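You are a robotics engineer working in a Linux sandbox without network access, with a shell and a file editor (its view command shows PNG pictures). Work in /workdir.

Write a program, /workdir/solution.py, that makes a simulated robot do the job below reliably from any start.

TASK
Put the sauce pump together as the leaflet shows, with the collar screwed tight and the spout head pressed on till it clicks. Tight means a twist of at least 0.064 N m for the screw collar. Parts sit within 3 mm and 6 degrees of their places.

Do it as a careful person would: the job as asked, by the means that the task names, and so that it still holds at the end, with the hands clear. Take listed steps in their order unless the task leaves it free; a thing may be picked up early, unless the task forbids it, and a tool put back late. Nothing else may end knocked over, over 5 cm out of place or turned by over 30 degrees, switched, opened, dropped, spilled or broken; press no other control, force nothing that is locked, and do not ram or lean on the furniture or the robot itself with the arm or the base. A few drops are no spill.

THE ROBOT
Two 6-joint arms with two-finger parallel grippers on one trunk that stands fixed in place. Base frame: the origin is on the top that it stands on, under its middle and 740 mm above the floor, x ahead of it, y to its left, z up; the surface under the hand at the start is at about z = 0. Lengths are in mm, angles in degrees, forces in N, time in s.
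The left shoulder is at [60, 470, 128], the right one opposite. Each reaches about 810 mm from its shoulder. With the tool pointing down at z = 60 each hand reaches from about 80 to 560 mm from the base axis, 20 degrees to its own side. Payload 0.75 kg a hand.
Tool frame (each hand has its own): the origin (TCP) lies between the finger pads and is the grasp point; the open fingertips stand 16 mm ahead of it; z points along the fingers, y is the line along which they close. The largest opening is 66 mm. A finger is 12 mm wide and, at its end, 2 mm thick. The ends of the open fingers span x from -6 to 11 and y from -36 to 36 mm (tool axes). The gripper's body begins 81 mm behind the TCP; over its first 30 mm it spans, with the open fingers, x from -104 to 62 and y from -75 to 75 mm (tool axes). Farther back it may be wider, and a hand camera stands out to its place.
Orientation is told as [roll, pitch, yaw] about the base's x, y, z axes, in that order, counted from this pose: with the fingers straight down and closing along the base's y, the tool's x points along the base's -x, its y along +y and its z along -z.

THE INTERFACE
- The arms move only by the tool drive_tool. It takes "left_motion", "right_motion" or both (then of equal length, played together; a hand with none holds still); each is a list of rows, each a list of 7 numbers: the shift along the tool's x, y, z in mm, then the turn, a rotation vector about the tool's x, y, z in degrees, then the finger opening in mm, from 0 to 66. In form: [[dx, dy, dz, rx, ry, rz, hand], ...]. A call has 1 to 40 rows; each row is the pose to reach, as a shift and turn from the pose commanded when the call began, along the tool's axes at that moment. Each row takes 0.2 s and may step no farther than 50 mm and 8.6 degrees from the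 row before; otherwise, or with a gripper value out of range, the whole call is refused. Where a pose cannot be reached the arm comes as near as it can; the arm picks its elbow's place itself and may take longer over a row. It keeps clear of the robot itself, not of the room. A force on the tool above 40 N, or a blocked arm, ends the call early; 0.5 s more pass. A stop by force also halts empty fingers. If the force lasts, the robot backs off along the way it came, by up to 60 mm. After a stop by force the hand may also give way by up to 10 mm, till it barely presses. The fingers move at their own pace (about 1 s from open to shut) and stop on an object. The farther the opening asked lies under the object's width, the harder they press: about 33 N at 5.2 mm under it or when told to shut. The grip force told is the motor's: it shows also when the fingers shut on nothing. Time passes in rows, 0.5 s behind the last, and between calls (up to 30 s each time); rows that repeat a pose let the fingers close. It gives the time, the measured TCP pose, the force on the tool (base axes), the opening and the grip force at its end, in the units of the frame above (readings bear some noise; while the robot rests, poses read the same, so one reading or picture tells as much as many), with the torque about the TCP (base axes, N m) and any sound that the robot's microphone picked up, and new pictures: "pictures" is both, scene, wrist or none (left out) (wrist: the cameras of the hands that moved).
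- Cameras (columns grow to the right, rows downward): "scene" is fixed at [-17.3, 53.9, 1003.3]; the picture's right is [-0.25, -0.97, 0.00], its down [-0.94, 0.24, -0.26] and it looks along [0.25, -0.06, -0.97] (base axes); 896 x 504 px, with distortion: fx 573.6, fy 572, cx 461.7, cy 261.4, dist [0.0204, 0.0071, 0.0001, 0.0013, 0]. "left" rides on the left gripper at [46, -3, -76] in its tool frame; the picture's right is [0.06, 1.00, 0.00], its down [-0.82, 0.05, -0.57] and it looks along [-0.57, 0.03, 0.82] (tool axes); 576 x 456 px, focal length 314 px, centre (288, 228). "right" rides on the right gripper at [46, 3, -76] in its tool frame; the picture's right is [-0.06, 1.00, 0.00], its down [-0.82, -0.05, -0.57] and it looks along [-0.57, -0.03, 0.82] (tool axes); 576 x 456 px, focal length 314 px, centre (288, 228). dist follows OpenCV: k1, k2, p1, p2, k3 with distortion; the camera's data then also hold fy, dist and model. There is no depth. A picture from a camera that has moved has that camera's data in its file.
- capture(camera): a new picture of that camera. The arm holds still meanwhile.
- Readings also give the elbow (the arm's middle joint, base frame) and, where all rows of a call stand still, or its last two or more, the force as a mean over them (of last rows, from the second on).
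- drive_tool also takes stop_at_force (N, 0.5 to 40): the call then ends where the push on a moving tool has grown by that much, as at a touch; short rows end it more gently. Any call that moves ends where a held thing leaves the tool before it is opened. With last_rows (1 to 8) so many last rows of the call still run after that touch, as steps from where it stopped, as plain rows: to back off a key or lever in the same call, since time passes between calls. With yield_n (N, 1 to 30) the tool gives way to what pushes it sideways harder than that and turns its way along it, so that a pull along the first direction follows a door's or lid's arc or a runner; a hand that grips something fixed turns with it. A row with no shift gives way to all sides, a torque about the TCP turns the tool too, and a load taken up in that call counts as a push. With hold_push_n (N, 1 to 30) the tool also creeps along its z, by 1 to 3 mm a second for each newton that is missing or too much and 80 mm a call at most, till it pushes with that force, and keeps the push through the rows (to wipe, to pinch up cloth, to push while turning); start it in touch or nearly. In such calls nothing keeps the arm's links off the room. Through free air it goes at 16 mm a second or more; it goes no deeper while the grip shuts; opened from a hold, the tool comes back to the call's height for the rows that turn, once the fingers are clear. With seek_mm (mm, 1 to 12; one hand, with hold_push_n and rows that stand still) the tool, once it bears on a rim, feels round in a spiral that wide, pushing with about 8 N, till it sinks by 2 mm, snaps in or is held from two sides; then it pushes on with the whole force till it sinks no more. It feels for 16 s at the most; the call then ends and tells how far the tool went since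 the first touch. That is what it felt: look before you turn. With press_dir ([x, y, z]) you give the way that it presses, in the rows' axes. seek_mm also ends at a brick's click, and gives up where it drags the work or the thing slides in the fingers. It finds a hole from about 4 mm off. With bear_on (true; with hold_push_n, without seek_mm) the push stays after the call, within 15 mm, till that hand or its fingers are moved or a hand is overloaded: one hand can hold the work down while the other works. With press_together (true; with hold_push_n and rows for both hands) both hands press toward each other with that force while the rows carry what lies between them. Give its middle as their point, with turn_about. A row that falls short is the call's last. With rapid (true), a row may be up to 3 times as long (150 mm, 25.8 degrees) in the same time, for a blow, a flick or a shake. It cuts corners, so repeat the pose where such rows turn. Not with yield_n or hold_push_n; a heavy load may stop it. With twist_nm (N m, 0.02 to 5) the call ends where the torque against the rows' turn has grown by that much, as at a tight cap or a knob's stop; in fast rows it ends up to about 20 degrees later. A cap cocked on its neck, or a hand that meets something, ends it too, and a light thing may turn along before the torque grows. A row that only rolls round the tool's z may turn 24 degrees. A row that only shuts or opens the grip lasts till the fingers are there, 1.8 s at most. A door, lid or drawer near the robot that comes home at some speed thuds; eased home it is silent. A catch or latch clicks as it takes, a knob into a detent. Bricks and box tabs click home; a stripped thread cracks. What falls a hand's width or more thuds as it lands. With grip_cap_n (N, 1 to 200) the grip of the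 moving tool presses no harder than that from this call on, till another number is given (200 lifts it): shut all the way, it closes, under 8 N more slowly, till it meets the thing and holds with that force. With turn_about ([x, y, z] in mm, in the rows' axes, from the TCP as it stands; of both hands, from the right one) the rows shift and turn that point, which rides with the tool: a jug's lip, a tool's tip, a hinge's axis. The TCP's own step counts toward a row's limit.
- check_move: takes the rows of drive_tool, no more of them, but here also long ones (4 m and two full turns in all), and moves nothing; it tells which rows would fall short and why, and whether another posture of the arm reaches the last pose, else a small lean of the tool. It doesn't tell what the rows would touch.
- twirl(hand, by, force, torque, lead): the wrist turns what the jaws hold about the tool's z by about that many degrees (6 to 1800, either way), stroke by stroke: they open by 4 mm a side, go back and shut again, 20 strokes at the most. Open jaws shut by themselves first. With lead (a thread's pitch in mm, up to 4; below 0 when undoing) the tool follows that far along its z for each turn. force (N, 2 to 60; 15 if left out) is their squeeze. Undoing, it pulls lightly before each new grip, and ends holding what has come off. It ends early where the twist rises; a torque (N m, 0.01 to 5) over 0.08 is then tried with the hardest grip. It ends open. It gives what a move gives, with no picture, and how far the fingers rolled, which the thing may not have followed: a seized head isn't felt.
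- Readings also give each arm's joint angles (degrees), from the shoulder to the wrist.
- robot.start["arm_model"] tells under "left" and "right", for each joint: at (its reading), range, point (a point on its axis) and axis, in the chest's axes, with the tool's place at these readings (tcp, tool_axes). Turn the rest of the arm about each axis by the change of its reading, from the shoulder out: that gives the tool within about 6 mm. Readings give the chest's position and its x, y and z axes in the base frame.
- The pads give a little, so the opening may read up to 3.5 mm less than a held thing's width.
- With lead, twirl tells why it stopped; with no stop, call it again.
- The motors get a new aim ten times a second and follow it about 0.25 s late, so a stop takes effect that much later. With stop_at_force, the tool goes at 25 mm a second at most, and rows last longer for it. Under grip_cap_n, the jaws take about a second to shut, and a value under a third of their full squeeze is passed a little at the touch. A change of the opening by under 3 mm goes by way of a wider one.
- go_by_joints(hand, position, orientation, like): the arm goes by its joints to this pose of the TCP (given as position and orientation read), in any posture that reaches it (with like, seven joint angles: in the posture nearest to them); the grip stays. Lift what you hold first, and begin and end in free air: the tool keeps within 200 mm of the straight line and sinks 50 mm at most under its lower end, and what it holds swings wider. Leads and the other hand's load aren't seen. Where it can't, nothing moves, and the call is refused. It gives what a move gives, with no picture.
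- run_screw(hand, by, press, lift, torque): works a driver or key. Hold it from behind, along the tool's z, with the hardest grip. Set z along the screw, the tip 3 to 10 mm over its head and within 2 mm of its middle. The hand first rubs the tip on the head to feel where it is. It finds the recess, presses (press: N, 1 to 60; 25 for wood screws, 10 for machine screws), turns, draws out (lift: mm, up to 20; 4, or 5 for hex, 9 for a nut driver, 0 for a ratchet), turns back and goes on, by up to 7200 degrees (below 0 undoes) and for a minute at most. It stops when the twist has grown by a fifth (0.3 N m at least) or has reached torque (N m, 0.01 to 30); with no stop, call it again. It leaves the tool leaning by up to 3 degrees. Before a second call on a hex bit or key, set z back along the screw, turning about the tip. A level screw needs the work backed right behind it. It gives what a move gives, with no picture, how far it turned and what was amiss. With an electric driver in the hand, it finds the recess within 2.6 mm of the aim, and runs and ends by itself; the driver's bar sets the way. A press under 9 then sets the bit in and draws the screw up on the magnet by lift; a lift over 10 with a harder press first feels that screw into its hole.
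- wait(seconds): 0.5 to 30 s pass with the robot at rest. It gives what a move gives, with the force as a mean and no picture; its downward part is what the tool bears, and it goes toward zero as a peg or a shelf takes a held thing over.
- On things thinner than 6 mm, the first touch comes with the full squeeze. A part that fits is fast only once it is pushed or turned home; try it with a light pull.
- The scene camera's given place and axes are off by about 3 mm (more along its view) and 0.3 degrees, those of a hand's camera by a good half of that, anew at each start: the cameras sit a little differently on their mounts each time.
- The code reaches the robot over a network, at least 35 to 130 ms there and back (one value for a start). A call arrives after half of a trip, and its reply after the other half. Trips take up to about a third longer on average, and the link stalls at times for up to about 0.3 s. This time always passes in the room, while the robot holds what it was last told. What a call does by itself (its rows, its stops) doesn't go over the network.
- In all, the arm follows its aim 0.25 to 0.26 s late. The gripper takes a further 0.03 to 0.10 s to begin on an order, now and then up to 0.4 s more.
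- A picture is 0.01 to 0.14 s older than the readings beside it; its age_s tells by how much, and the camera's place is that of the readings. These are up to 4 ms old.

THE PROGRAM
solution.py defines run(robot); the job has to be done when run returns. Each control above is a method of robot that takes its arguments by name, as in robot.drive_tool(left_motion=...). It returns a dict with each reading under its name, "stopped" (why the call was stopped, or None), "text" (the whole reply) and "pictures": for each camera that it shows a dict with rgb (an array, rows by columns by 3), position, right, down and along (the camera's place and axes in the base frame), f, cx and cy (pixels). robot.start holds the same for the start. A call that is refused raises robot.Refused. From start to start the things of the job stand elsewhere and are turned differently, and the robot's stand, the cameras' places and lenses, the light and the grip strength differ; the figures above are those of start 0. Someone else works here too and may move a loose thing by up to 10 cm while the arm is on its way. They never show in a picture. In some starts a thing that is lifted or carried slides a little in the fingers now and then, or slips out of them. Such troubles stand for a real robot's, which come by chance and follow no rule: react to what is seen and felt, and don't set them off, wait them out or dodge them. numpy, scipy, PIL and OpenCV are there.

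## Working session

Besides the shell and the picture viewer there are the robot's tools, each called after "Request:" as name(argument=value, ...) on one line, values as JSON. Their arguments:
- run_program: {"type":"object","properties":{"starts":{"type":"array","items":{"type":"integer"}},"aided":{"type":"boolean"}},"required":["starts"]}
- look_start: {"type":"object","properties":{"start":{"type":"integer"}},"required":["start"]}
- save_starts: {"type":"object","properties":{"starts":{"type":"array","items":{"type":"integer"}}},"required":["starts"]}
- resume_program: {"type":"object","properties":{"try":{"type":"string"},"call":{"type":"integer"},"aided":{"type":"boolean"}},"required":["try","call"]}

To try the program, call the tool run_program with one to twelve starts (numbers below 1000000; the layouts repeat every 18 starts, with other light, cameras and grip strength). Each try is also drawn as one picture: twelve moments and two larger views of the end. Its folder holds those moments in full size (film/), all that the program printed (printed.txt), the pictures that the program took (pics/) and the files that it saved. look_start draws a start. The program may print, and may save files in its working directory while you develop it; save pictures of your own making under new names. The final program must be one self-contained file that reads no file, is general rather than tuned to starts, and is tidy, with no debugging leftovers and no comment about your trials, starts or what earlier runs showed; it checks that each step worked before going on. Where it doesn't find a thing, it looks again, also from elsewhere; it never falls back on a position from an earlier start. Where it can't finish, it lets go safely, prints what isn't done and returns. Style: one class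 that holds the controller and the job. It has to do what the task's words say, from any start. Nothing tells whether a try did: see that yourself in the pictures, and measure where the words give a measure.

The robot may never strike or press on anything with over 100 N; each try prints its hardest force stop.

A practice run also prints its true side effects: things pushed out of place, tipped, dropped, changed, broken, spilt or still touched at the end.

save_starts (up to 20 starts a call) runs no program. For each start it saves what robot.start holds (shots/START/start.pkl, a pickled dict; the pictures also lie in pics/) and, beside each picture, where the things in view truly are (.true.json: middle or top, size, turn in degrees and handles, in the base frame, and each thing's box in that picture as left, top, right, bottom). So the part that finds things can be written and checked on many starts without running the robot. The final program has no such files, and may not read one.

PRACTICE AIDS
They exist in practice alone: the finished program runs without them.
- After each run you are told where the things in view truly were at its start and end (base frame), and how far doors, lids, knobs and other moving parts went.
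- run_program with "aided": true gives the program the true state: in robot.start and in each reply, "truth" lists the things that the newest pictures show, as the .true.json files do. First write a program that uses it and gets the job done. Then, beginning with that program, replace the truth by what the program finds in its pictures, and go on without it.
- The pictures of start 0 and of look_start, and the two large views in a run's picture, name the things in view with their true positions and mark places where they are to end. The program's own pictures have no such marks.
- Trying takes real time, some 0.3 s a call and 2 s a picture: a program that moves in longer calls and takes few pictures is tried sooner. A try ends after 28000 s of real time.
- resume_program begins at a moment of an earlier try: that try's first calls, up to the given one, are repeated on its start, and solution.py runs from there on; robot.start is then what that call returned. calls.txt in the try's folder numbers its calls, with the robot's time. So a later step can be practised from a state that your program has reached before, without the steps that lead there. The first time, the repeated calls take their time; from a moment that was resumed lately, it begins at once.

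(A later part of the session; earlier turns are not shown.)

```bash
cd /workdir && cat src/50_job.py
```

```text
# ---------------------------------------------------------------- the hands and the job's measures

# What the joints' commands must lead by: always, and in the direction in which they move.
SAG = np.array([0, -.95, -.4, 0, -.12, 0])
FRICTION = np.array([.2, .65, .45, .25, .25, .15])
GIVE = np.array([0, .0126, .0126, 0, .0126, 0])  # degrees for each newton, at a lever of one mm a degree
RUN_UP = np.array([.6, -.9, -.7, .7, .8, .7])
LOWEST_JOINTS, HIGHEST_JOINTS = np.array([-165, -90, 22, -100, 8, -168]), np.array([165, 66, 160, 100, 120, 168])
ELBOW_OVERHANG = 50.0
PARK = {hand: frame([300, 440 * side, 260], pointing(0)) for hand, side in SIDE.items()}
OTHER = {"left": "right", "right": "left"}
OPEN = 66.0

# The hand as balls in tool axes (x, y, z, radius); a finger's y counts from its inner face.
FINGER_BALLS = np.array([[0, 1, 14.5, 1.6], [7.3, 1, 14.5, 1.6], [-1, 3.5, 7, 3.5], [7, 3.5, 7, 3.5], [-3, 6, -2, 5],
                         [7, 6, -2, 5], [-7, 11, -14, 8], [8, 11, -14, 8], [-12, 15, -30, 11], [11, 15, -30, 11],
                         [-15, 19, -48, 14], [14, 19, -48, 14], [0, 20, -68, 16]])
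PALM_BALLS = np.array([[0, y, -88, 22] for y in range(-60, 61, 24)] + [[50, 0, -82, 15], [32, 0, -84, 10]]
                      + [[x, y, z, 22] for x, z in ((-92, -116), (-65, -125)) for y in (-12, 12)]
                      + [[0, 0, z, 42] for z in (-125, -165, -205)])
PINCH = np.array([3.6, 0, 9.0])

# Where a part may be pinched: height on its axis, width there, the tool's leans from that axis and its turns about it.
# The earlier ways are the better ones.
ROUND = range(0, 360, 15)
PINCHES = {"lid": [(21.5, 49.6, (0, 10, 20), (0, 90, 180, 270))],
           "barrel": [(96, 31, (0, 12, 25), ROUND), (50, 32, (45, 60), ROUND)],
           "ball": [(9.5, 16, (0, 15, 30, 45), ROUND)],
           "spring": [(21.5, 24.6, (0, 12, 25), ROUND), (29, 24.6, (0, 12, 25), ROUND), (22, 24.6, (45, 60), ROUND)],
           "plunger": [(68, 11.6, (0, 12, 25), ROUND), (40, 11.6, (45, 60), ROUND)],
           "collar": [(10, 42, (0, 15, 30), ROUND), (12, 42, (45,), ROUND), (7, 42, (150, 165, 180), ROUND)],
           "head": [(23, 33.7, (0, 12, 25), [turn for turn in ROUND if abs(wrap(turn, 180)) <= 45]),
                    (24, 33.7, (45,), (0, 180)), (8, 25.3, (120, 135, 150, 165, 180), ROUND)]}

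# The parts in the leaflet's order: what each goes on, the height of its foot on that, and its turns that fit;
# then, counted from that seat, the heights at which it passes a rim and at which it is let go or pressed.
ANY_TURN = range(0, 360, 30)
FITS = {"lid": Record(base="jar", seat=77, turns=(0, 180), rims=(8,), release=0, lean=10),
        "barrel": Record(base="lid", seat=-53, turns=(0, 90, 180, 270), rims=(82, 16), release=0, lean=12),
        "ball": Record(base="barrel", seat=4, turns=ANY_TURN, rims=(98,), release=100, lean=30),
        "spring": Record(base="barrel", seat=28, turns=ANY_TURN, rims=(74, 66), release=63, lean=12),
        "plunger": Record(base="barrel", seat=64, turns=ANY_TURN, rims=(38,), release=0, lean=12),
        "collar": Record(base="plunger", seat=25, turns=ANY_TURN, rims=(61, 12.5), release=6, lean=0),
        "head": Record(base="plunger", seat=71.3, turns=(-90,), rims=(15,), release=6, lean=12)}
# How a part may have come to rest other than upright: its axis' tilt and its roll about that axis.
TUMBLES = {"barrel": [(84.5, 0)], "spring": [(90, 0)], "plunger": [(95.5, 0)], "collar": [(180, 0), (90, 0)],
           "head": [(180, 0), (78, 80), (78, -80)]}
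LARGE, SMALL = ("lid", "lid tray", "parts tray", "jar"), ("collar", "head", "barrel", "plunger", "spring", "ball")
TABLE, BEHIND_TABLE = np.array([[-70, -440], [550, 440]]), np.array([[420, -250], [720, 350]])
LEAST_MATCH, SURE_MATCH, ATTEMPTS = .33, .42, 7
# Where the left hand looks to see its half of the table, and from which turn and pitch.
SURVEY = ((270, 300, 20, 25), (270, 300, -70, 5), (130, 240, -50, 20), (60, 150, 0, 15), (250, 110, -70, 15),
          (270, 100, 20, -5), (300, 60, -10, 30), (300, 130, 100, 10), (420, 220, 30, 10))
FLOORS = {"lid tray": ((83, 128), 4.0), "parts tray": ((83, 128), 4.0), "lid": ((98, 58), 11.8)}
SPRING_FLATS, THREAD_PITCH, TURNING_HEIGHT = 10, 3.0, 22.0
TIGHT_TWIST = .17  # N m as read: the twist that the collar needs, the wrist's own friction and a margin
# The shifts with which a part is tried, one after the other, and the turns that ease it past its last rim.
HOPS = [radius * rot(Z * turn) @ X for radius, turns in ((0, (0, 0)), (1.3, (180, 0)), (2.5, (180, 0)), (1.3, (90, 270)),
                                                         (2.3, (120, 300, 240, 60))) for turn in turns]
WIGGLES = {"barrel": (2.5, 5, 7.5, 10, 5, 0, -2.5, -5, -7.5, -10, -5, 0), "collar": (20, -20, 20, -20, 0)}
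SWIVELS = {"head": range(0, 360, 4), "lid": range(-30, 31, 3)}
HELD = (.7, 1, 1, .7, .4, .7)
DROPPED = ("ball", "spring")


def within_limits(joints):
    """Whether the arm can take these joint angles with its elbow still over the table."""
    if joints is None or (joints < LOWEST_JOINTS).any() or (joints > HIGHEST_JOINTS).any():
        return False
    swing, shoulder = np.radians(joints[:2])
    return (UPPER_ARM[0] * np.cos(shoulder) + UPPER_ARM[2] * np.sin(shoulder)) * np.sin(swing) > -ELBOW_OVERHANG


def looking_at(point, yaw, pitch, distance):
    """The tool's pose from which the hand's camera sees the point between the fingertips."""
    axes = pointing(yaw, pitch)
    return frame(point - axes @ (np.array([46, 0, -76]) + distance * unit(np.array([-.5, 0, .87]))), axes)


def hand_balls(gap):
    finger = FINGER_BALLS + [0, gap / 2, 0, 0]
    return np.vstack([np.stack([finger, finger * [1, -1, 1, 1]], 1).reshape(-1, 4), PALM_BALLS])


def hand_bottom(pose):
    balls = hand_balls(OPEN)
    return (carry(pose, balls[:, :3])[:, 2] - balls[:, 3]).min()


def hand_room(pose, gap):
    """The middles of the hand's balls and the room that each needs; the bulky parts get more."""
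    balls = hand_balls(gap)
    return carry(pose, balls[:, :3]), balls[:, 3] + (-balls[:, 2] / 12).clip(0, 6)


def extremes(form, pose):
    """The lowest and the highest point of a shape in this pose."""
    heights = [carry(pose, form.ball * Z)[2] + side * form.ball for side in (1, -1)] * bool(form.ball)
    for low, high in form.blocks:
        reach = abs(pose[2, :3]) @ (high - low) / 2
        heights += [carry(pose, (low + high) / 2)[2] + side * reach for side in (1, -1)]
    for part in form.rods:
        reach = part.radius * np.sqrt(max(0.0, 1 - (pose[2, :3] @ part.axis) ** 2))
        heights += [carry(pose, part.start + part.axis * along)[2] + side * reach
                    for along in (0, part.span) for side in (1, -1)]
    return min(heights), max(heights)


def resting(name, tilt=0, roll=0, turns=(0,)):
    """Poses in which a thing rests on the table with its middle over the origin."""
    pose = frame(axes=rot(Y * tilt) @ rot(Z * roll)) @ frame(-Z * np.mean(extremes(SHAPES[name], frame())))
    return [upright(-Z * extremes(SHAPES[name], pose)[0], turn) @ pose for turn in turns]


def rests(name, fallen):
    """The poses with which to scan the table for a thing, and those to try at the likeliest places."""
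    if name not in SMALL:
        every = resting(name, -61, 0, range(-30, 30, 2)) if name == "leaflet" else resting(name, 0, 0, range(0, 180, 3))
        every = [shifted(pose, 4 * Z * (name == "lid")) for pose in every]
        return every[::2], every
    first = [frame(), frame(7 * Z)] if name == "ball" else [frame()]
    every = resting(name, turns=range(0, 360, 10)) if name == "head" else list(first)
    for tilt, roll in TUMBLES.get(name, ()):
        if fallen or tilt == 180:
            poses = resting(name, tilt, roll, range(0, 360, 10) if name == "head" or tilt < 180 else (0,))
            first, every = first + poses[::2] * (tilt < 180), every + poses
    return first, every


def pinches(name, most_lean):
    """Ways to hold a part: the tool's pose in the part's frame, the width, and a cost."""
    for rank, (height, width, leans, turns) in enumerate(PINCHES[name]):
        for lean in sorted({side * one for one in leans for side in (1, -1) if one <= most_lean}):
            for turn in turns:
                yield frame(height * Z, pointing(turn, lean)) @ frame(-PINCH), width, 2 * rank + abs(lean) / 8


def room_between(first, first_gap, second, second_gap):
    """The least room between two hands in these poses."""
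    centres, margins = zip(hand_room(first, first_gap), hand_room(second, second_gap))
    return (length(centres[0][:, None] - centres[1]) - margins[0][:, None] - margins[1]).min()


def backed(pose, distance):
    return shifted(pose, -distance * pose[:3, 2])


def middle_of(body):
    return carry(body.pose, Z * np.mean(extremes(body.shape, frame())))


def top_of(body):
    return carry(body.pose, Z * extremes(body.shape, frame())[1])


def around(place, reach):
    return place[:2] + np.array([[-reach], [reach]])


def spread_of(body, height=1.0):
    """How far a thing at rest may be from its guess: turns, then shifts."""
    tilt = .1 if abs(body.pose[2, 2]) > .999 else 3
    return tilt, tilt, 3, 5, 5, height


def body_of(name, pose, spread=(.1, .1, 3, 5, 5, .3)):
    return Record(name=name, shape=SHAPES[name], pose=pose, guess=pose, spread=np.array(spread, float), hand=None,
                  match=0.0, seen=0.0, lost=False)


class PumpJob:
    """The controller and the job.  A step that goes wrong raises RuntimeError, and is then begun anew."""

    def __init__(self, robot):
        self.robot = robot
        self.errors = {"left": 0 * ERROR_SPREAD, "right": 0 * ERROR_SPREAD, "scene": 0 * SCENE_SPREAD}
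        self.things, self.fixtures, self.built = {}, {"stand": body_of("stand", frame())}, ["jar"]
        self.failed_grasps, self.vain_places = [], []
        self.heard, self.setbacks, self.fitter, self.tight = "", 0, "left", False
        self.note(robot.start)
        self.command = dict(self.read)
        self.goal = dict(self.joints)
        self.way = {hand: np.zeros(6) for hand in SIDE}
        self.trim = {hand: np.zeros(6) for hand in SIDE}
        self.opening = {hand: OPEN for hand in SIDE}

    # ------------------------------------------------------------ readings and pictures

    def note(self, reply):
        self.reply = reply
        self.heard += str(reply.get("heard") or "")
        self.read = {hand: frame(reply[hand + "_position"], Rotation.from_euler(
            "xyz", reply[hand + "_orientation"], degrees=True).as_matrix() @ DOWN) for hand in SIDE}
        self.joints = {hand: np.array(reply[hand + "_joint angles"], float)[[0, 1, 3, 4, 5, 6]] for hand in SIDE}
        return reply

    def tool(self, hand):
        return arm_error(hand, self.joints[hand], self.errors[hand])[0] @ self.read[hand]

    def gap(self, hand):
        return self.reply[hand + "_finger_gap"]

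    def look(self, camera):
        if camera in SIDE:
            reply, gap = self.drive(camera, self.leading(camera, [self.goal[camera]]), "wrist"), self.gap(camera)
        else:
            reply, gap = self.robot.capture(camera=camera), None
        view = make_view(camera, reply["pictures"][camera], self.read, self.joints, gap)
        set_camera(view, self.errors)
        return view

    def held(self, hand):
        return next((body for body in self.things.values() if body.hand == hand), None)

    def world_pose(self, body):
        return self.tool(body.hand) @ body.pose if body.hand else body.pose

    def solids(self):
        return [body for body in self.things.values() if body.shape is not TRAY and not body.lost]

    # ------------------------------------------------------------ moving

    def joints_to(self, hand, pose):
        """The readings at which the tool truly has this pose, or None if the arm can't take it."""
        joints = joints_for(hand, shifted(pose, -25 * unit(pose[:3, 3] - SHOULDER[hand])))
        for _ in range(3):
            if joints is not None:
                joints = joints_for(hand, inverse(arm_error(hand, joints, self.errors[hand])[0]) @ pose)
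        return joints if within_limits(joints) else None

    def reach(self, hand, pose):
        joints = self.joints_to(hand, pose)
        if joints is None:
            raise RuntimeError("a pose was out of reach")
        return joints

    def restart_from_readings(self, hand):
        self.command[hand], self.goal[hand], self.way[hand] = self.read[hand], self.joints[hand], np.zeros(6)

    def reset_aim(self, hand):
        """Makes the pose that the arm is told known again; the hand has to be in free air."""
        position, orientation, joints = (self.reply[f"{hand}_{key}"] for key in ("position", "orientation", "joint angles"))
        self.restart_from_readings(hand)
        self.trim[hand] = np.zeros(6)
        self.note(self.robot.go_by_joints(hand=hand, position=np.add(position, 8 * Z).tolist(), orientation=orientation,
                                          like=joints))
        self.command[hand] = shifted(self.command[hand], 8 * Z)

    def drive(self, hand, commands, pictures="none", **options):
        """Plays commanded joint angles, one row each or more where the step is long."""
        poses = [self.command[hand]]
        for joints in commands:
            last, step = poses[-1], step_between(poses[-1], chain(hand, joints)[0])
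            count = int(max(length(step[:3]) / 8, length(step[3:]) / 46)) + 1
            poses += [nudged(last, step * k / count) for k in range(1, count + 1)]
        for first in range(1, len(poses), 40):
            steps = [inverse(self.command[hand]) @ pose for pose in poses[first:first + 40]]
            rows = [[*step[:3, 3].tolist(), *rotvec(step).tolist(), self.opening[hand]] for step in steps]
            self.note(self.robot.drive_tool(**{hand + "_motion": rows}, pictures=pictures, **options))
            self.command[hand] = poses[first + len(rows) - 1]
            if self.reply["stopped"]:
                self.restart_from_readings(hand)
                raise RuntimeError(self.reply["stopped"])
        return self.reply

    def leading(self, hand, path):
        """The commands that make the joints follow this path against their friction."""
        commands = []
        for joints in path:
            change = (joints - self.goal[hand]) / .06
            self.way[hand] = (self.way[hand] + change * (abs(change) > .15)).clip(-1, 1)
            self.goal[hand] = joints
            commands.append(joints + SAG + self.trim[hand] + FRICTION * self.way[hand])
        return commands

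    def line_to(self, hand, start, end, pace):
        """Joint angles along a straight line of the tool, at most pace mm apart."""
        first, last = chain(hand, start)[0][:3, 3], chain(hand, end)[0][:3, 3]
        count = int(max(length(last - first) / pace, length(end - start) / min(6.0, pace / 2))) + 1
        path = []
        for share in np.arange(1, count) / count:
            between = start + share * (end - start)
            straight = joints_for(hand, frame(first + share * (last - first), chain(hand, between)[0][:3, :3]))
            path.append(straight if within_limits(straight) and abs(straight - between).max() < 40 else between)
        return path + [end]

    def move(self, hand, *poses, pace=32.0):
        """Takes the tool along straight lines through these poses."""
        path = [self.goal[hand]]
        for pose in poses:
            path += self.line_to(hand, path[-1], self.reach(hand, pose), pace)
        self.drive(hand, self.leading(hand, path[1:] + path[-1:]))

    def settle(self, hand, pose, tolerance=.5):
        """Brings the tool exactly to a pose in free air; each try comes from a little above and aside."""
        end = self.reach(hand, pose)
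        for gain in (.9, .6, .6, .6, .6):
            path = self.line_to(hand, self.goal[hand], end + RUN_UP, 25)
            commands = self.leading(hand, path + [end + RUN_UP * share for share in (1, .7, .4, .15, 0, 0)])
            self.way[hand][[0, 3, 5]] = 0
            self.drive(hand, commands + self.leading(hand, [end]))
            miss = step_between(self.tool(hand), pose)
            miss = max(length(miss[3:5]), abs(miss[5]) / 2, length(miss[:3]))
            if miss < tolerance:
                return
            self.trim[hand] = (self.trim[hand] + gain * (end - self.joints[hand])).clip(-1.5, 1.5)
        if miss > 4:
            self.reset_aim(hand)
            raise RuntimeError("the hand didn't get to its pose")

    def steer(self, hand, path):
        """Follows a path of joint angles, and corrects the commands to come by a part of the miss."""
        self.drive(hand, self.leading(hand, path))
        self.trim[hand] = (self.trim[hand] + .3 * (self.goal[hand] - self.joints[hand])).clip(-1.5, 1.5)

    def grip(self, hand, opening, squeeze=200):
        self.opening[hand] = float(min(opening, OPEN))
        self.drive(hand, self.leading(hand, [self.goal[hand]]), grip_cap_n=squeeze)

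    def ceiling(self, start, end):
        """The height above which nothing stands between two places, even if a loose part was moved meanwhile."""
        way = np.linspace(start[:2], end[:2], 20)
        return max([105.0 * ("barrel" not in self.built), 40.0]
                   + [extremes(body.shape, body.pose)[1] for body in self.things.values() if not body.hand
                      and (body.name not in self.built or length(way - body.pose[:2, 3]).min() < 190)])

    def climb(self, hand, pose, height):
        """Poses from this one up to a height: straight up where the arm can, else aside or with less lean."""
        poses = [pose]
        while poses[-1][2, 3] < height - 3:
            up = shifted(poses[-1], Z * min(30.0, height - poses[-1][2, 3]))
            outward = (up[:3, 3] - SHOULDER[hand]) * [1, 1, 0]
            aside, righting = unit(outward) * np.sign(350 - length(outward)), np.cross(up[:3, 2], -Z)
            ways = (nudged(up, np.r_[righting * turn, aside * by]) for by in range(0, 160, 6) for turn in (0, 8, 16))
            poses.append(next((one for one in ways if self.joints_to(hand, one) is not None), up))
        clear = shifted(poses[-1], X * (150 - poses[-1][0, 3]))
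        return poses + [clear] * bool(length(poses[-1][:2, 3]) < 150 and self.joints_to(hand, clear) is not None)

    def go_over(self, hand, pose):
        """Goes up till hand and load clear everything, across, and down to the pose."""
        here, load = chain(hand, self.goal[hand])[0], self.held(hand)
        here = arm_error(hand, self.goal[hand], self.errors[hand])[0] @ here
        hanging = max(one[2, 3] - min(hand_bottom(one), extremes(load.shape, one @ load.pose)[0] if load else np.inf)
                      for one in (here, pose))
        height = self.ceiling(here[:3, 3], pose[:3, 3]) + 20 + hanging
        self.move(hand, *self.climb(hand, here, height)[1:], *self.climb(hand, pose, height)[::-1])
        miss = step_between(self.tool(hand), pose)
        if length(miss[:3]) > 5 or length(miss[3:]) > 16:
            self.reset_aim(hand)
            raise RuntimeError("the arm fell short")

    def park(self, hand):
        if length(self.tool(hand)[:3, 3] - PARK[hand][:3, 3]) > 50:
            self.go_over(hand, PARK[hand])

    # ------------------------------------------------------------ planning

    def floor_at(self, places, part=None):
        """The height of what a part would stand on at these places."""
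        heights = 0.0 * places[..., 2]
        for name, (half_size, top) in FLOORS.items():
            body = self.things.get(name)
            if body and body is not part and not body.hand and not body.lost:
                inside = (abs(carry(inverse(body.pose), places)[..., :2]) < half_size).all(-1)
                heights = np.maximum(heights, inside * (top + body.pose[2, 3] * (name == "lid")))
        return heights

    def room(self, poses, gap, without=()):
        """The least room that the hand has in these poses."""
        centres, margins = map(np.array, zip(*(hand_room(pose, gap) for pose in poses)))
        rooms = [20 * ((centres[..., 2] - margins).min() - self.floor_at(poses[0][:3, 3]))]
        for body in (*self.things.values(), *self.fixtures.values()):
            if body.name not in without and not body.hand and not body.lost:
                gaps = clearance(body.shape, carry(inverse(body.pose), centres)) - margins
                rooms.append(gaps.min() * (2 if body.shape is TRAY else 1))
        return min(rooms)

    def strain(self, hand, pose):
        """A cost for how awkward a pose is for the arm; infinite where it can't take it."""
        joints = joints_for(hand, pose)
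        if joints is None or not 45 < joints[2] < 115 or joints[4] > 105:
            joints = self.joints_to(hand, pose)
        if not within_limits(joints) or joints[2] < 30 or abs(joints[5]) > 160:
            return np.inf
        return (max(0.0, 50 - joints[2]) / 14) ** 2 + (joints[5] / 110) ** 4 + (joints[3] / 50) ** 2

    def grasps(self, part, most_lean):
        """Ways to take a part with the jaws level: the tool's pose in the part's frame, the width, a cost."""
        for grasp, width, cost in pinches(part.name, most_lean):
            taking = part.pose @ grasp
            if abs(taking[2, 1]) < .3 and taking[2, 2] < -.45:
                failures = sum(length(step_between(taking, other)) < 25 for other in self.failed_grasps)
                yield grasp, width, cost + 10 * abs(taking[2, 1]) + 5 * failures

    def plan(self, part, goals, most_lean, headroom):
        """The easiest hand, grasp and goal with which to take a part to one of the goals, or None."""
        best, options = Record(cost=100.0, hand=None), []
        for grasp, width, cost in self.grasps(part, most_lean):
            for hand in SIDE:
                taking = part.pose @ grasp
                strain = sum(self.strain(hand, one) for one in (taking, backed(taking, 45), shifted(taking, 30 * Z))) / 2
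                options.append((cost + strain, hand, grasp, width))
        for cost, hand, grasp, width in sorted(options, key=lambda option: option[0]):
            if cost >= best.cost:
                break
            way = [backed(part.pose @ grasp, back) for back in (0, 20, 45)]
            way += [shifted(way[-1], Z * up) for up in (30, 60, 100)]
            spare, room = max(((spare, self.room(way, min(OPEN, width + spare), [part.name])) for spare in (22, 14, 8)),
                              key=lambda one: min(one[1], 8) + one[0] / 5)
            if room < .5:
                continue
            cost += (22 - spare) / 5 + 12 / (room + .5)
            for goal, extra in goals:
                if cost + extra < best.cost and length(goal[:2, 3] - SHOULDER[hand][:2]) < 680:
                    way = [goal @ grasp, shifted(goal @ grasp, Z * headroom), backed(goal @ grasp, 45)]
                    total = cost + extra + self.strain(hand, way[1]) * (3 if headroom else 1)
                    if total < best.cost and self.strain(hand, way[0]) + self.strain(hand, way[2]) < np.inf:
                        total += 12 / max(.01, self.room(way, width + 14, [part.name, *self.built * (headroom > 0)]))
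                        if total < best.cost:
                            best = Record(cost=total, hand=hand, grasp=grasp, goal=goal, width=width, spare=spare)
        return best if best.hand else None

    def plan_meeting(self, part):
        """Where a held part is best shown to the other hand, and the grasp with which that takes it; or None."""
        giver, taker, best, options = part.hand, OTHER[part.hand], Record(cost=100.0, grasp=None), []
        for x, z, turn, tilt, roll in np.mgrid[220:381:80, 180:361:60, -60:21:20, 45:91:15, 0:360:20].reshape(5, -1).T:
            meeting = frame([x, 0, z], rot(Z * SIDE[taker] * (90 - turn)) @ rot(Y * tilt) @ rot(Z * roll))
            giving = meeting @ inverse(part.pose)
            options.append((z / 60 + self.strain(giver, giving) + self.strain(giver, backed(giving, 50)), meeting))
        grasps = list(pinches(part.name, 45))
        for cost, meeting in sorted(options, key=lambda option: option[0])[:600]:
            giving = meeting @ inverse(part.pose)
            cost += 100 / max(.01, self.room([giving], OPEN))
            for grasp, width, extra in grasps if cost < best.cost else ():
                way = [meeting @ grasp, backed(meeting @ grasp, 60)]
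                total = cost + extra / 4 + self.strain(taker, way[0])
                if total < best.cost:
                    apart = room_between(giving, part.width + 14, way[0], width + 20)
                    total += self.strain(taker, way[1]) + 12 / max(.01, apart) + 100 / max(.01, self.room(way, OPEN))
                    if total < best.cost:
                        best = Record(cost=total, meeting=meeting, grasp=grasp, width=width)
        return best if best.grasp is not None else None

    def free_spots(self, part):
        """The roomiest places to stand a part on that both arms reach, each with a cost."""
        spots = np.array([[x, y, 0.0] for x in range(110, 420, 10) for y in range(-100, 110, 10)])
        spots[:, 2] = self.floor_at(spots, part)
        worth = np.full(len(spots), 70.0)
        for other in (*self.things.values(), *self.fixtures.values()):
            if other is not part and not other.lost:
                gaps = clearance(other.shape, carry(inverse(self.world_pose(other)), spots + 5 * Z))
                worth = np.minimum(worth, 3 * (gaps - 22) if other.shape is TRAY else gaps - 20)
        farthest = np.max([length(spots[:, :2] - SHOULDER[hand][:2]) for hand in SIDE], 0)
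        worth -= .8 * (farthest - 515).clip(0)
        for _ in range(6):
            spot = spots[worth.argmax()]
            yield spot, (70 - worth.max()) / 12
            worth[length(spots - spot) < 35] = -np.inf
```

```bash
cd /workdir && cat src/60_find.py src/80_work.py
```

```text
    # ------------------------------------------------------------ looking about

    def view_from(self, hand, point, turn, pitch, distance):
        """A list of one picture of a point, from about this turn off the arm's own direction; empty if none can be had."""
        options, top, yaw = [], self.ceiling(point, point) + 12, heading(point - SHOULDER[hand]) + turn
        for more_turn in range(-180, 180, 20):
            for lean in (0, -15, 15, -30, -45):
                poses = (looking_at(point, yaw + more_turn, pitch + lean, distance + more) for more in range(0, 160, 30))
                pose = next((pose for pose in poses if hand_bottom(pose) > top), None)
                if pose is not None:
                    options.append((abs(more_turn) / 30 + abs(lean) / 12 + self.strain(hand, pose) / 2, pose))
        for cost, pose in sorted(options, key=lambda option: option[0]):
            if cost < np.inf and self.room([pose], OPEN) > 20 and self.joints_to(hand, pose) is not None:
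                return [self.view_at(hand, pose)]
        return []

    def view_at(self, hand, pose):
        self.park(OTHER[hand])
        self.opening[hand] = OPEN
        self.go_over(hand, pose)
        return self.look(hand)

    def views_of(self, point, turns, pitch, distance, hand=None):
        """Pictures of a point from several sides, by the nearest empty hand."""
        hand = hand or min(SIDE, key=lambda one: length(point - SHOULDER[one]) + 1000 * bool(self.held(one)))
        return [view for turn in turns for view in self.view_from(hand, point, turn, pitch, distance)]

    def survey(self, more_turn=0):
        """Pictures of the whole table, from both hands and, with the arms out of its way, the scene camera."""
        views = []
        for hand, side in SIDE.items():
            for x, y, turn, pitch in SURVEY if not self.held(hand) else ():
                views += self.view_from(hand, np.array([x, side * y, 30.0]), side * (turn + more_turn), pitch, 270)
            self.park(hand)
        return [self.look("scene")] + views

    # ------------------------------------------------------------ finding things

    def refine(self, views, bodies, spread, steps=None):
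        """Fits bodies to these pictures, after a search over steps for the first of them."""
        if steps is not None:
            search(views, bodies[0], self.solids(), steps)
        for body in bodies:
            body.guess, body.spread = body.pose, np.array(spread, float)
        adjust(views, bodies, self.solids(), self.errors, (3, 2, 1.5, 1, 1))

    def ground(self, part):
        """Takes a part that seems to lean, float or sink a little as resting squarely on what is under it."""
        if tilt_of(part.pose) < 2:
            part.pose = upright(part.pose[:3, 3], yaw_of(part.pose))
        above = extremes(part.shape, part.pose)[0] - self.floor_at(middle_of(part), part)
        if above < 3.5:
            part.pose = shifted(part.pose, -above * Z)

    def taken(self, name, place):
        """Whether something that is already known stands where this thing would be."""
        for other in (*self.things.values(), *self.fixtures.values()):
            if other.name != name and not other.lost and not other.hand:
                local = carry(inverse(other.pose), place + 6 * Z)
                if other.shape is TRAY:
                    if SHAPES[name] is TRAY and length(local) < 150:
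                        return True
                elif (name, other.name) != ("lid tray", "lid") and clearance(other.shape, local) < 4:
                    return True
        return False

    def scan(self, views, name, area, fallen=False):
        """The likeliest poses of a thing within an area of the table, best first."""
        (first, every), probe, hits = rests(name, fallen), body_of(name, frame()), []
        step = 2.5 if name in SMALL else 4
        steps = grid(0, 0, 0, (12 * step, step), (12 * step, step), 0)
        (west, south), (east, north) = area + [[12 * step], [12 * step]]
        for centre in np.mgrid[west:east:25 * step, south:north:25 * step, :1].reshape(3, -1).T:
            steps[:, 5] = self.floor_at(steps[:, 3:] + centre) if name in SMALL else 0
            for pose in first:
                probe.pose = shifted(pose, centre)
                hits.append((search(views, probe, (), steps, 2), probe.pose[:3, 3] - pose[:3, 3]))
        places, found = [], []
        for hit, place in sorted(hits, key=lambda hit: -hit[0]):
            if len(places) == 10 or places and hit < .3 * found[0][0] - 1:
                break
            if all(length(place - other) > 12 for other in places) and not self.taken(name, place):
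                places.append(place)
                body, poses = body_of(name, frame()), [shifted(pose, place) for pose in every]
                found.append((search_from(poses, views, body, self.solids(), grid(0, 0, 0, (6, 1), (6, 1), 0)), body))
        found = [body for _, body in sorted(found, key=lambda hit: -hit[0])[:4]]
        for body in found:
            self.refine(views, [body], spread_of(body, 3))
            body.match *= min(1.0, .3 + np.divide(*colours_seen(views, body, self.solids())).min())
            body.match *= .8 if any(length(middle_of(body) - place) < 25 for place in self.vain_places) else 1
        return sorted(found, key=lambda body: -body.match * body.seen / (body.seen + 30))

    def find(self, name, views, area=TABLE, fallen=False):
        """Looks for a thing in these pictures, and takes closer ones where it is in doubt; tells if it was found."""
        for body in self.scan(views, name, area, fallen)[:3]:
            doubtful = body.match < SURE_MATCH or body.seen < 120 or name in SMALL and tilt_of(body.pose) > 9
            if doubtful and body.match > .25:
                closer = self.views_of(middle_of(body), (-50, 50), 5, 190 if name in SMALL else 280)
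                body = next(iter(closer and self.scan(closer, name, around(middle_of(body), 31), True)), body)
            if body.match > LEAST_MATCH:
                self.things[name] = body
                self.ground(body)
                return True
        return False

    def find_again(self, name):
        """Looks for a thing about where it was last known, then all over the table; tells whether it was found."""
        if name in self.things:
            self.vain_places.append(middle_of(self.things[name]))
            place = self.vain_places[-1] * [1, 1, 0]
            views = self.views_of(place + 30 * Z, (-70, 0, 70), 15, 290)
            if any(self.find(name, views, around(place, 150), fallen) for fallen in (False, True)):
                return True
        views = self.survey(self.setbacks % 3 * 25 - 25)
        return any(self.find(name, views, TABLE, fallen) for fallen in (False, True))

    def calibrate(self, views):
        """Works out the errors of both arms and all cameras from the large things' outlines."""
        large, hiding = [self.things[name] for name in LARGE if name in self.things], self.solids()
        self.errors.update({hand: 0 * ERROR_SPREAD for hand in SIDE})
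        for view in views:
            set_camera(view, self.errors)
        for hand in SIDE:
            self.errors[hand] = rough_errors([view for view in views if view.name == hand], large, hiding)
        for view in views:
            set_camera(view, self.errors)
        for body in large:
            body.pose = upright([*body.pose[:2, 3], rests(body.name, False)[0][0][2, 3]], yaw_of(body.pose))
            body.guess, body.spread = body.pose, np.array(spread_of(body, .3))
        adjust(views, large, hiding, self.errors, (6, 5, 4, 3, 2, 1.5, 1, 1), True)

    def find_large(self, views, least):
        """Looks in these pictures for the large things that aren't known yet; tells whether any turned up."""
        known = len(self.things)
        for name in LARGE:
            if name not in self.things and (name != "lid tray" or "lid" in self.things):
                area = around(self.things["lid"].pose[:3, 3], 90) if name == "lid tray" else TABLE
                self.things.update({name: body for body in self.scan(views, name, area)[:1] if body.match > least})
        return len(self.things) > known

    def face_label(self, views):
        """Turns the jar's frame so that its label faces along -y."""
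        jar = self.things["jar"]
        for more_turns in ((-80, 0, 80), (-130, 130), ()):
            sides = [body_of("label", jar.pose @ upright(0 * Z, turn)) for turn in (0, 180)]
            reds = [colours_seen(views, side, self.solids())[0, 0] for side in sides]
            if max(reds) > 25 + 4 * min(reds):
                jar.pose = sides[np.argmax(reds)].pose
                return
            views = views + self.views_of(middle_of(jar), more_turns, -15, 280)
        raise RuntimeError("the jar's label wasn't found")

    def get_to_know_table(self):
        """Finds the large things, calibrates the arms against them, and finds the leaflet and the small parts."""
        self.things = {}
        views = self.survey(self.setbacks % 3 * 25)
        for view in views[self.setbacks % 2:]:
            self.find_large([view], .28 if view.name == "scene" else .5)
        for _ in range(2 * bool(self.things)):
            self.calibrate(views)
            self.things = {name: body for name, body in self.things.items() if body.match > SURE_MATCH}
            if not self.find_large(views, LEAST_MATCH):
                break
        if "jar" not in self.things or "lid" not in self.things:
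            raise RuntimeError("the jar or the lid wasn't found")
        for body in self.scan(views, "leaflet", BEHIND_TABLE)[:1]:
            self.fixtures.update({"leaflet": body} if body.match > SURE_MATCH else {})
        missing = [name for name in SMALL if not self.find(name, views)]
        self.face_label(views)
        for name in missing:
            if not self.find_again(name):
                self.things[name] = body_of(name, frame([*TABLE.mean(0), 0]))
                self.things[name].lost = True

    def find_pump_again(self):
        """Finds the jar, or the lid on it, after it was moved; what is in it has gone along."""
        jar, top = self.things["jar"], self.things[self.built[min(1, len(self.built) - 1)]]
        before = top.pose
        for name in self.built:
            self.things[name].lost = True
        views = self.views_of(middle_of(jar), (-70, 0, 70), 5, 320)
        best, poses = body_of(top.name, before), [before @ upright(0 * Z, turn) for turn in range(-84, 90, 6)]
        search_from(poses, views, best, (), grid(0, 0, (2, 2), (120, 3), (120, 3), 0), 2)
        self.refine(views, [best], spread_of(best))
        if best.match < LEAST_MATCH:
            raise RuntimeError("the jar wasn't found")
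        for name in self.built:
            self.things[name].pose, self.things[name].lost = best.pose @ inverse(before) @ self.things[name].pose, False

    # ------------------------------------------------------------ checking

    def peek(self, hand):
        """A picture straight down the barrel."""
        eye = carry(self.things["barrel"].pose, 227 * Z)
        poses = [frame(eye, pointing(yaw, pitch)) @ frame(-MOUNT[hand][:3, 3])
                 for yaw in range(0, 360, 20) for pitch in (5, 15)]
        pose = sorted(poses, key=lambda pose: self.strain(hand, pose))[self.setbacks % 3 * 2]
        self.view_at(hand, pose)
        self.settle(hand, pose, 1.5)
        view = self.look(hand)
        self.sight_pump([view])
        return view

    def find_in_mouth(self, part, views):
        """Looks for the spring standing or leaning in the barrel's mouth."""
        poses = [frame(carry(self.things["barrel"].pose, 104 * Z), rot(Z * turn) @ rot(Y * tilt)) @ frame(-8 * Z)
                 for tilt in (2, 14, 28) for turn in range(0, 360, 30)]
        search_from(poses, views, part, self.solids(), grid(0, 0, 0, (6, 1), (6, 1), (9, 1.5)))
        self.refine(views, [part], (6, 6, 1, 3, 3, 3))
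        part.lost = part.match < LEAST_MATCH

    def is_seated(self, part):
        """Looks whether a part is in its place.  If it isn't, it is known where it sits instead, or lost."""
        name, fit, hand = part.name, FITS[part.name], self.fitter
        if name in DROPPED:
            part.lost = True
            if shows_inside(self.peek(hand), self.things["barrel"].pose, name):
                part.pose, part.lost = self.seat(name, 0), False
                return True
            if name == "spring":
                self.find_in_mouth(part, self.views_of(carry(self.seat(name, 0), 85 * Z), (-45, 45), -10, 190, hand))
            return False
        top = carry(self.seat(name, 0), Z * extremes(part.shape, frame())[1])
        views = self.views_of(top, (-45, 45), -10, 190, hand)
        if name != "lid":
            self.sight_pump(views)
        seat = min((self.seat(name, turn) for turn in fit.turns),
                   key=lambda pose: abs(wrap(yaw_of(pose) - yaw_of(part.pose))))
        poses, part.lost = turned(shifted(seat, Z * (fit.rims[0] // 2)), SWIVELS.get(name, (0,))), False
        search_from(poses, views, part, self.solids(), grid(0, 0, 0, (3, 1.5), (3, 1.5), (fit.rims[0] / 2 + 6, 1)))
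        self.refine(views, [part], (3, 3, 5, 3, 3, 3))
        if part.match < LEAST_MATCH:
            part.pose, part.lost = seat, True
            return False
        off = step_between(seat, part.pose)
        if abs(off[5]) > 2.5 or tilt_of(part.pose) > 4 or name != "lid" and max(length(off[3:5]), abs(off[2]) - 1) > 3:
            return False
        part.pose = shifted(part.pose, -off[5] * Z)
        return True

    def on_pump(self, part):
        """Whether a part was last let go or seen over its place."""
        return not part.hand and length((part.pose - self.seat(part.name, 0))[:2, 3]) < 14

    # ------------------------------------------------------------ the job

    def fit(self, name):
        """Gets one part into its place from wherever it is now."""
        if self.things["jar"].lost:
            self.find_pump_again()
        seated = self.on_pump(self.things[name]) and self.is_seated(self.things[name])
        if self.things[name].lost and not self.find_again(name):
            raise RuntimeError(f"the {name} wasn't found")
        part = self.things[name]
        if name == "collar" and self.on_pump(part) and self.height_over(part, self.seat(name, 0)) < 12:
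            self.screw_on(part, cocked=self.tight and not seated)
        elif name == "head" and self.on_pump(part) and self.height_over(part, self.seat(name, 0)) < 8:
            self.press_again(part)
        elif not seated:
            self.put_in(part)
            if name == "collar":
                self.screw_on(part)
        if not self.is_seated(part):
            raise RuntimeError(f"the {name} didn't sit in its place")
        self.built.append(name)

    def get_clear(self):
        """After a setback: finds out whether a part is still held, and lifts the hands off whatever they touch."""
        for hand in SIDE:
            part = self.held(hand)
            if part:
                self.grip(hand, 0)
                if self.gap(hand) < 3:
                    part.pose, part.hand, part.lost = self.world_pose(part), None, True
                    self.grip(hand, part.width + 8)
                else:
                    part.width = self.gap(hand) + 1
            elif not self.opening[hand]:
                self.grip(hand, self.gap(hand) + 14)
            here = self.tool(hand)
            if length(here[:3, 3] - PARK[hand][:3, 3]) > 50:
                self.move(hand, *self.climb(hand, here, here[2, 3] + 30)[1:2], pace=10)
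                self.reset_aim(hand)

    def keep_trying(self, step, *arguments):
        """Begins a step anew after each setback, a few times at most; tells whether it got done."""
        for attempt in range(ATTEMPTS):
            try:
                if attempt:
                    self.get_clear()
                step(*arguments)
                return True
            except (RuntimeError, ValueError, self.robot.Refused) as setback:
                self.setbacks += 1
                print(f"Setback: {setback}.")
        return False

    def let_go(self):
        for hand in SIDE:
            if self.held(hand):
                self.put_aside(self.held(hand))
            self.park(hand)

    def work(self):
        done = self.keep_trying(self.get_to_know_table) and all(self.keep_trying(self.fit, name) for name in FITS)
        self.keep_trying(self.let_go)
        if done:
            print("The pump is put together.")
        else:
            print("Not fitted:", ", ".join(name for name in FITS if name not in self.built))
```

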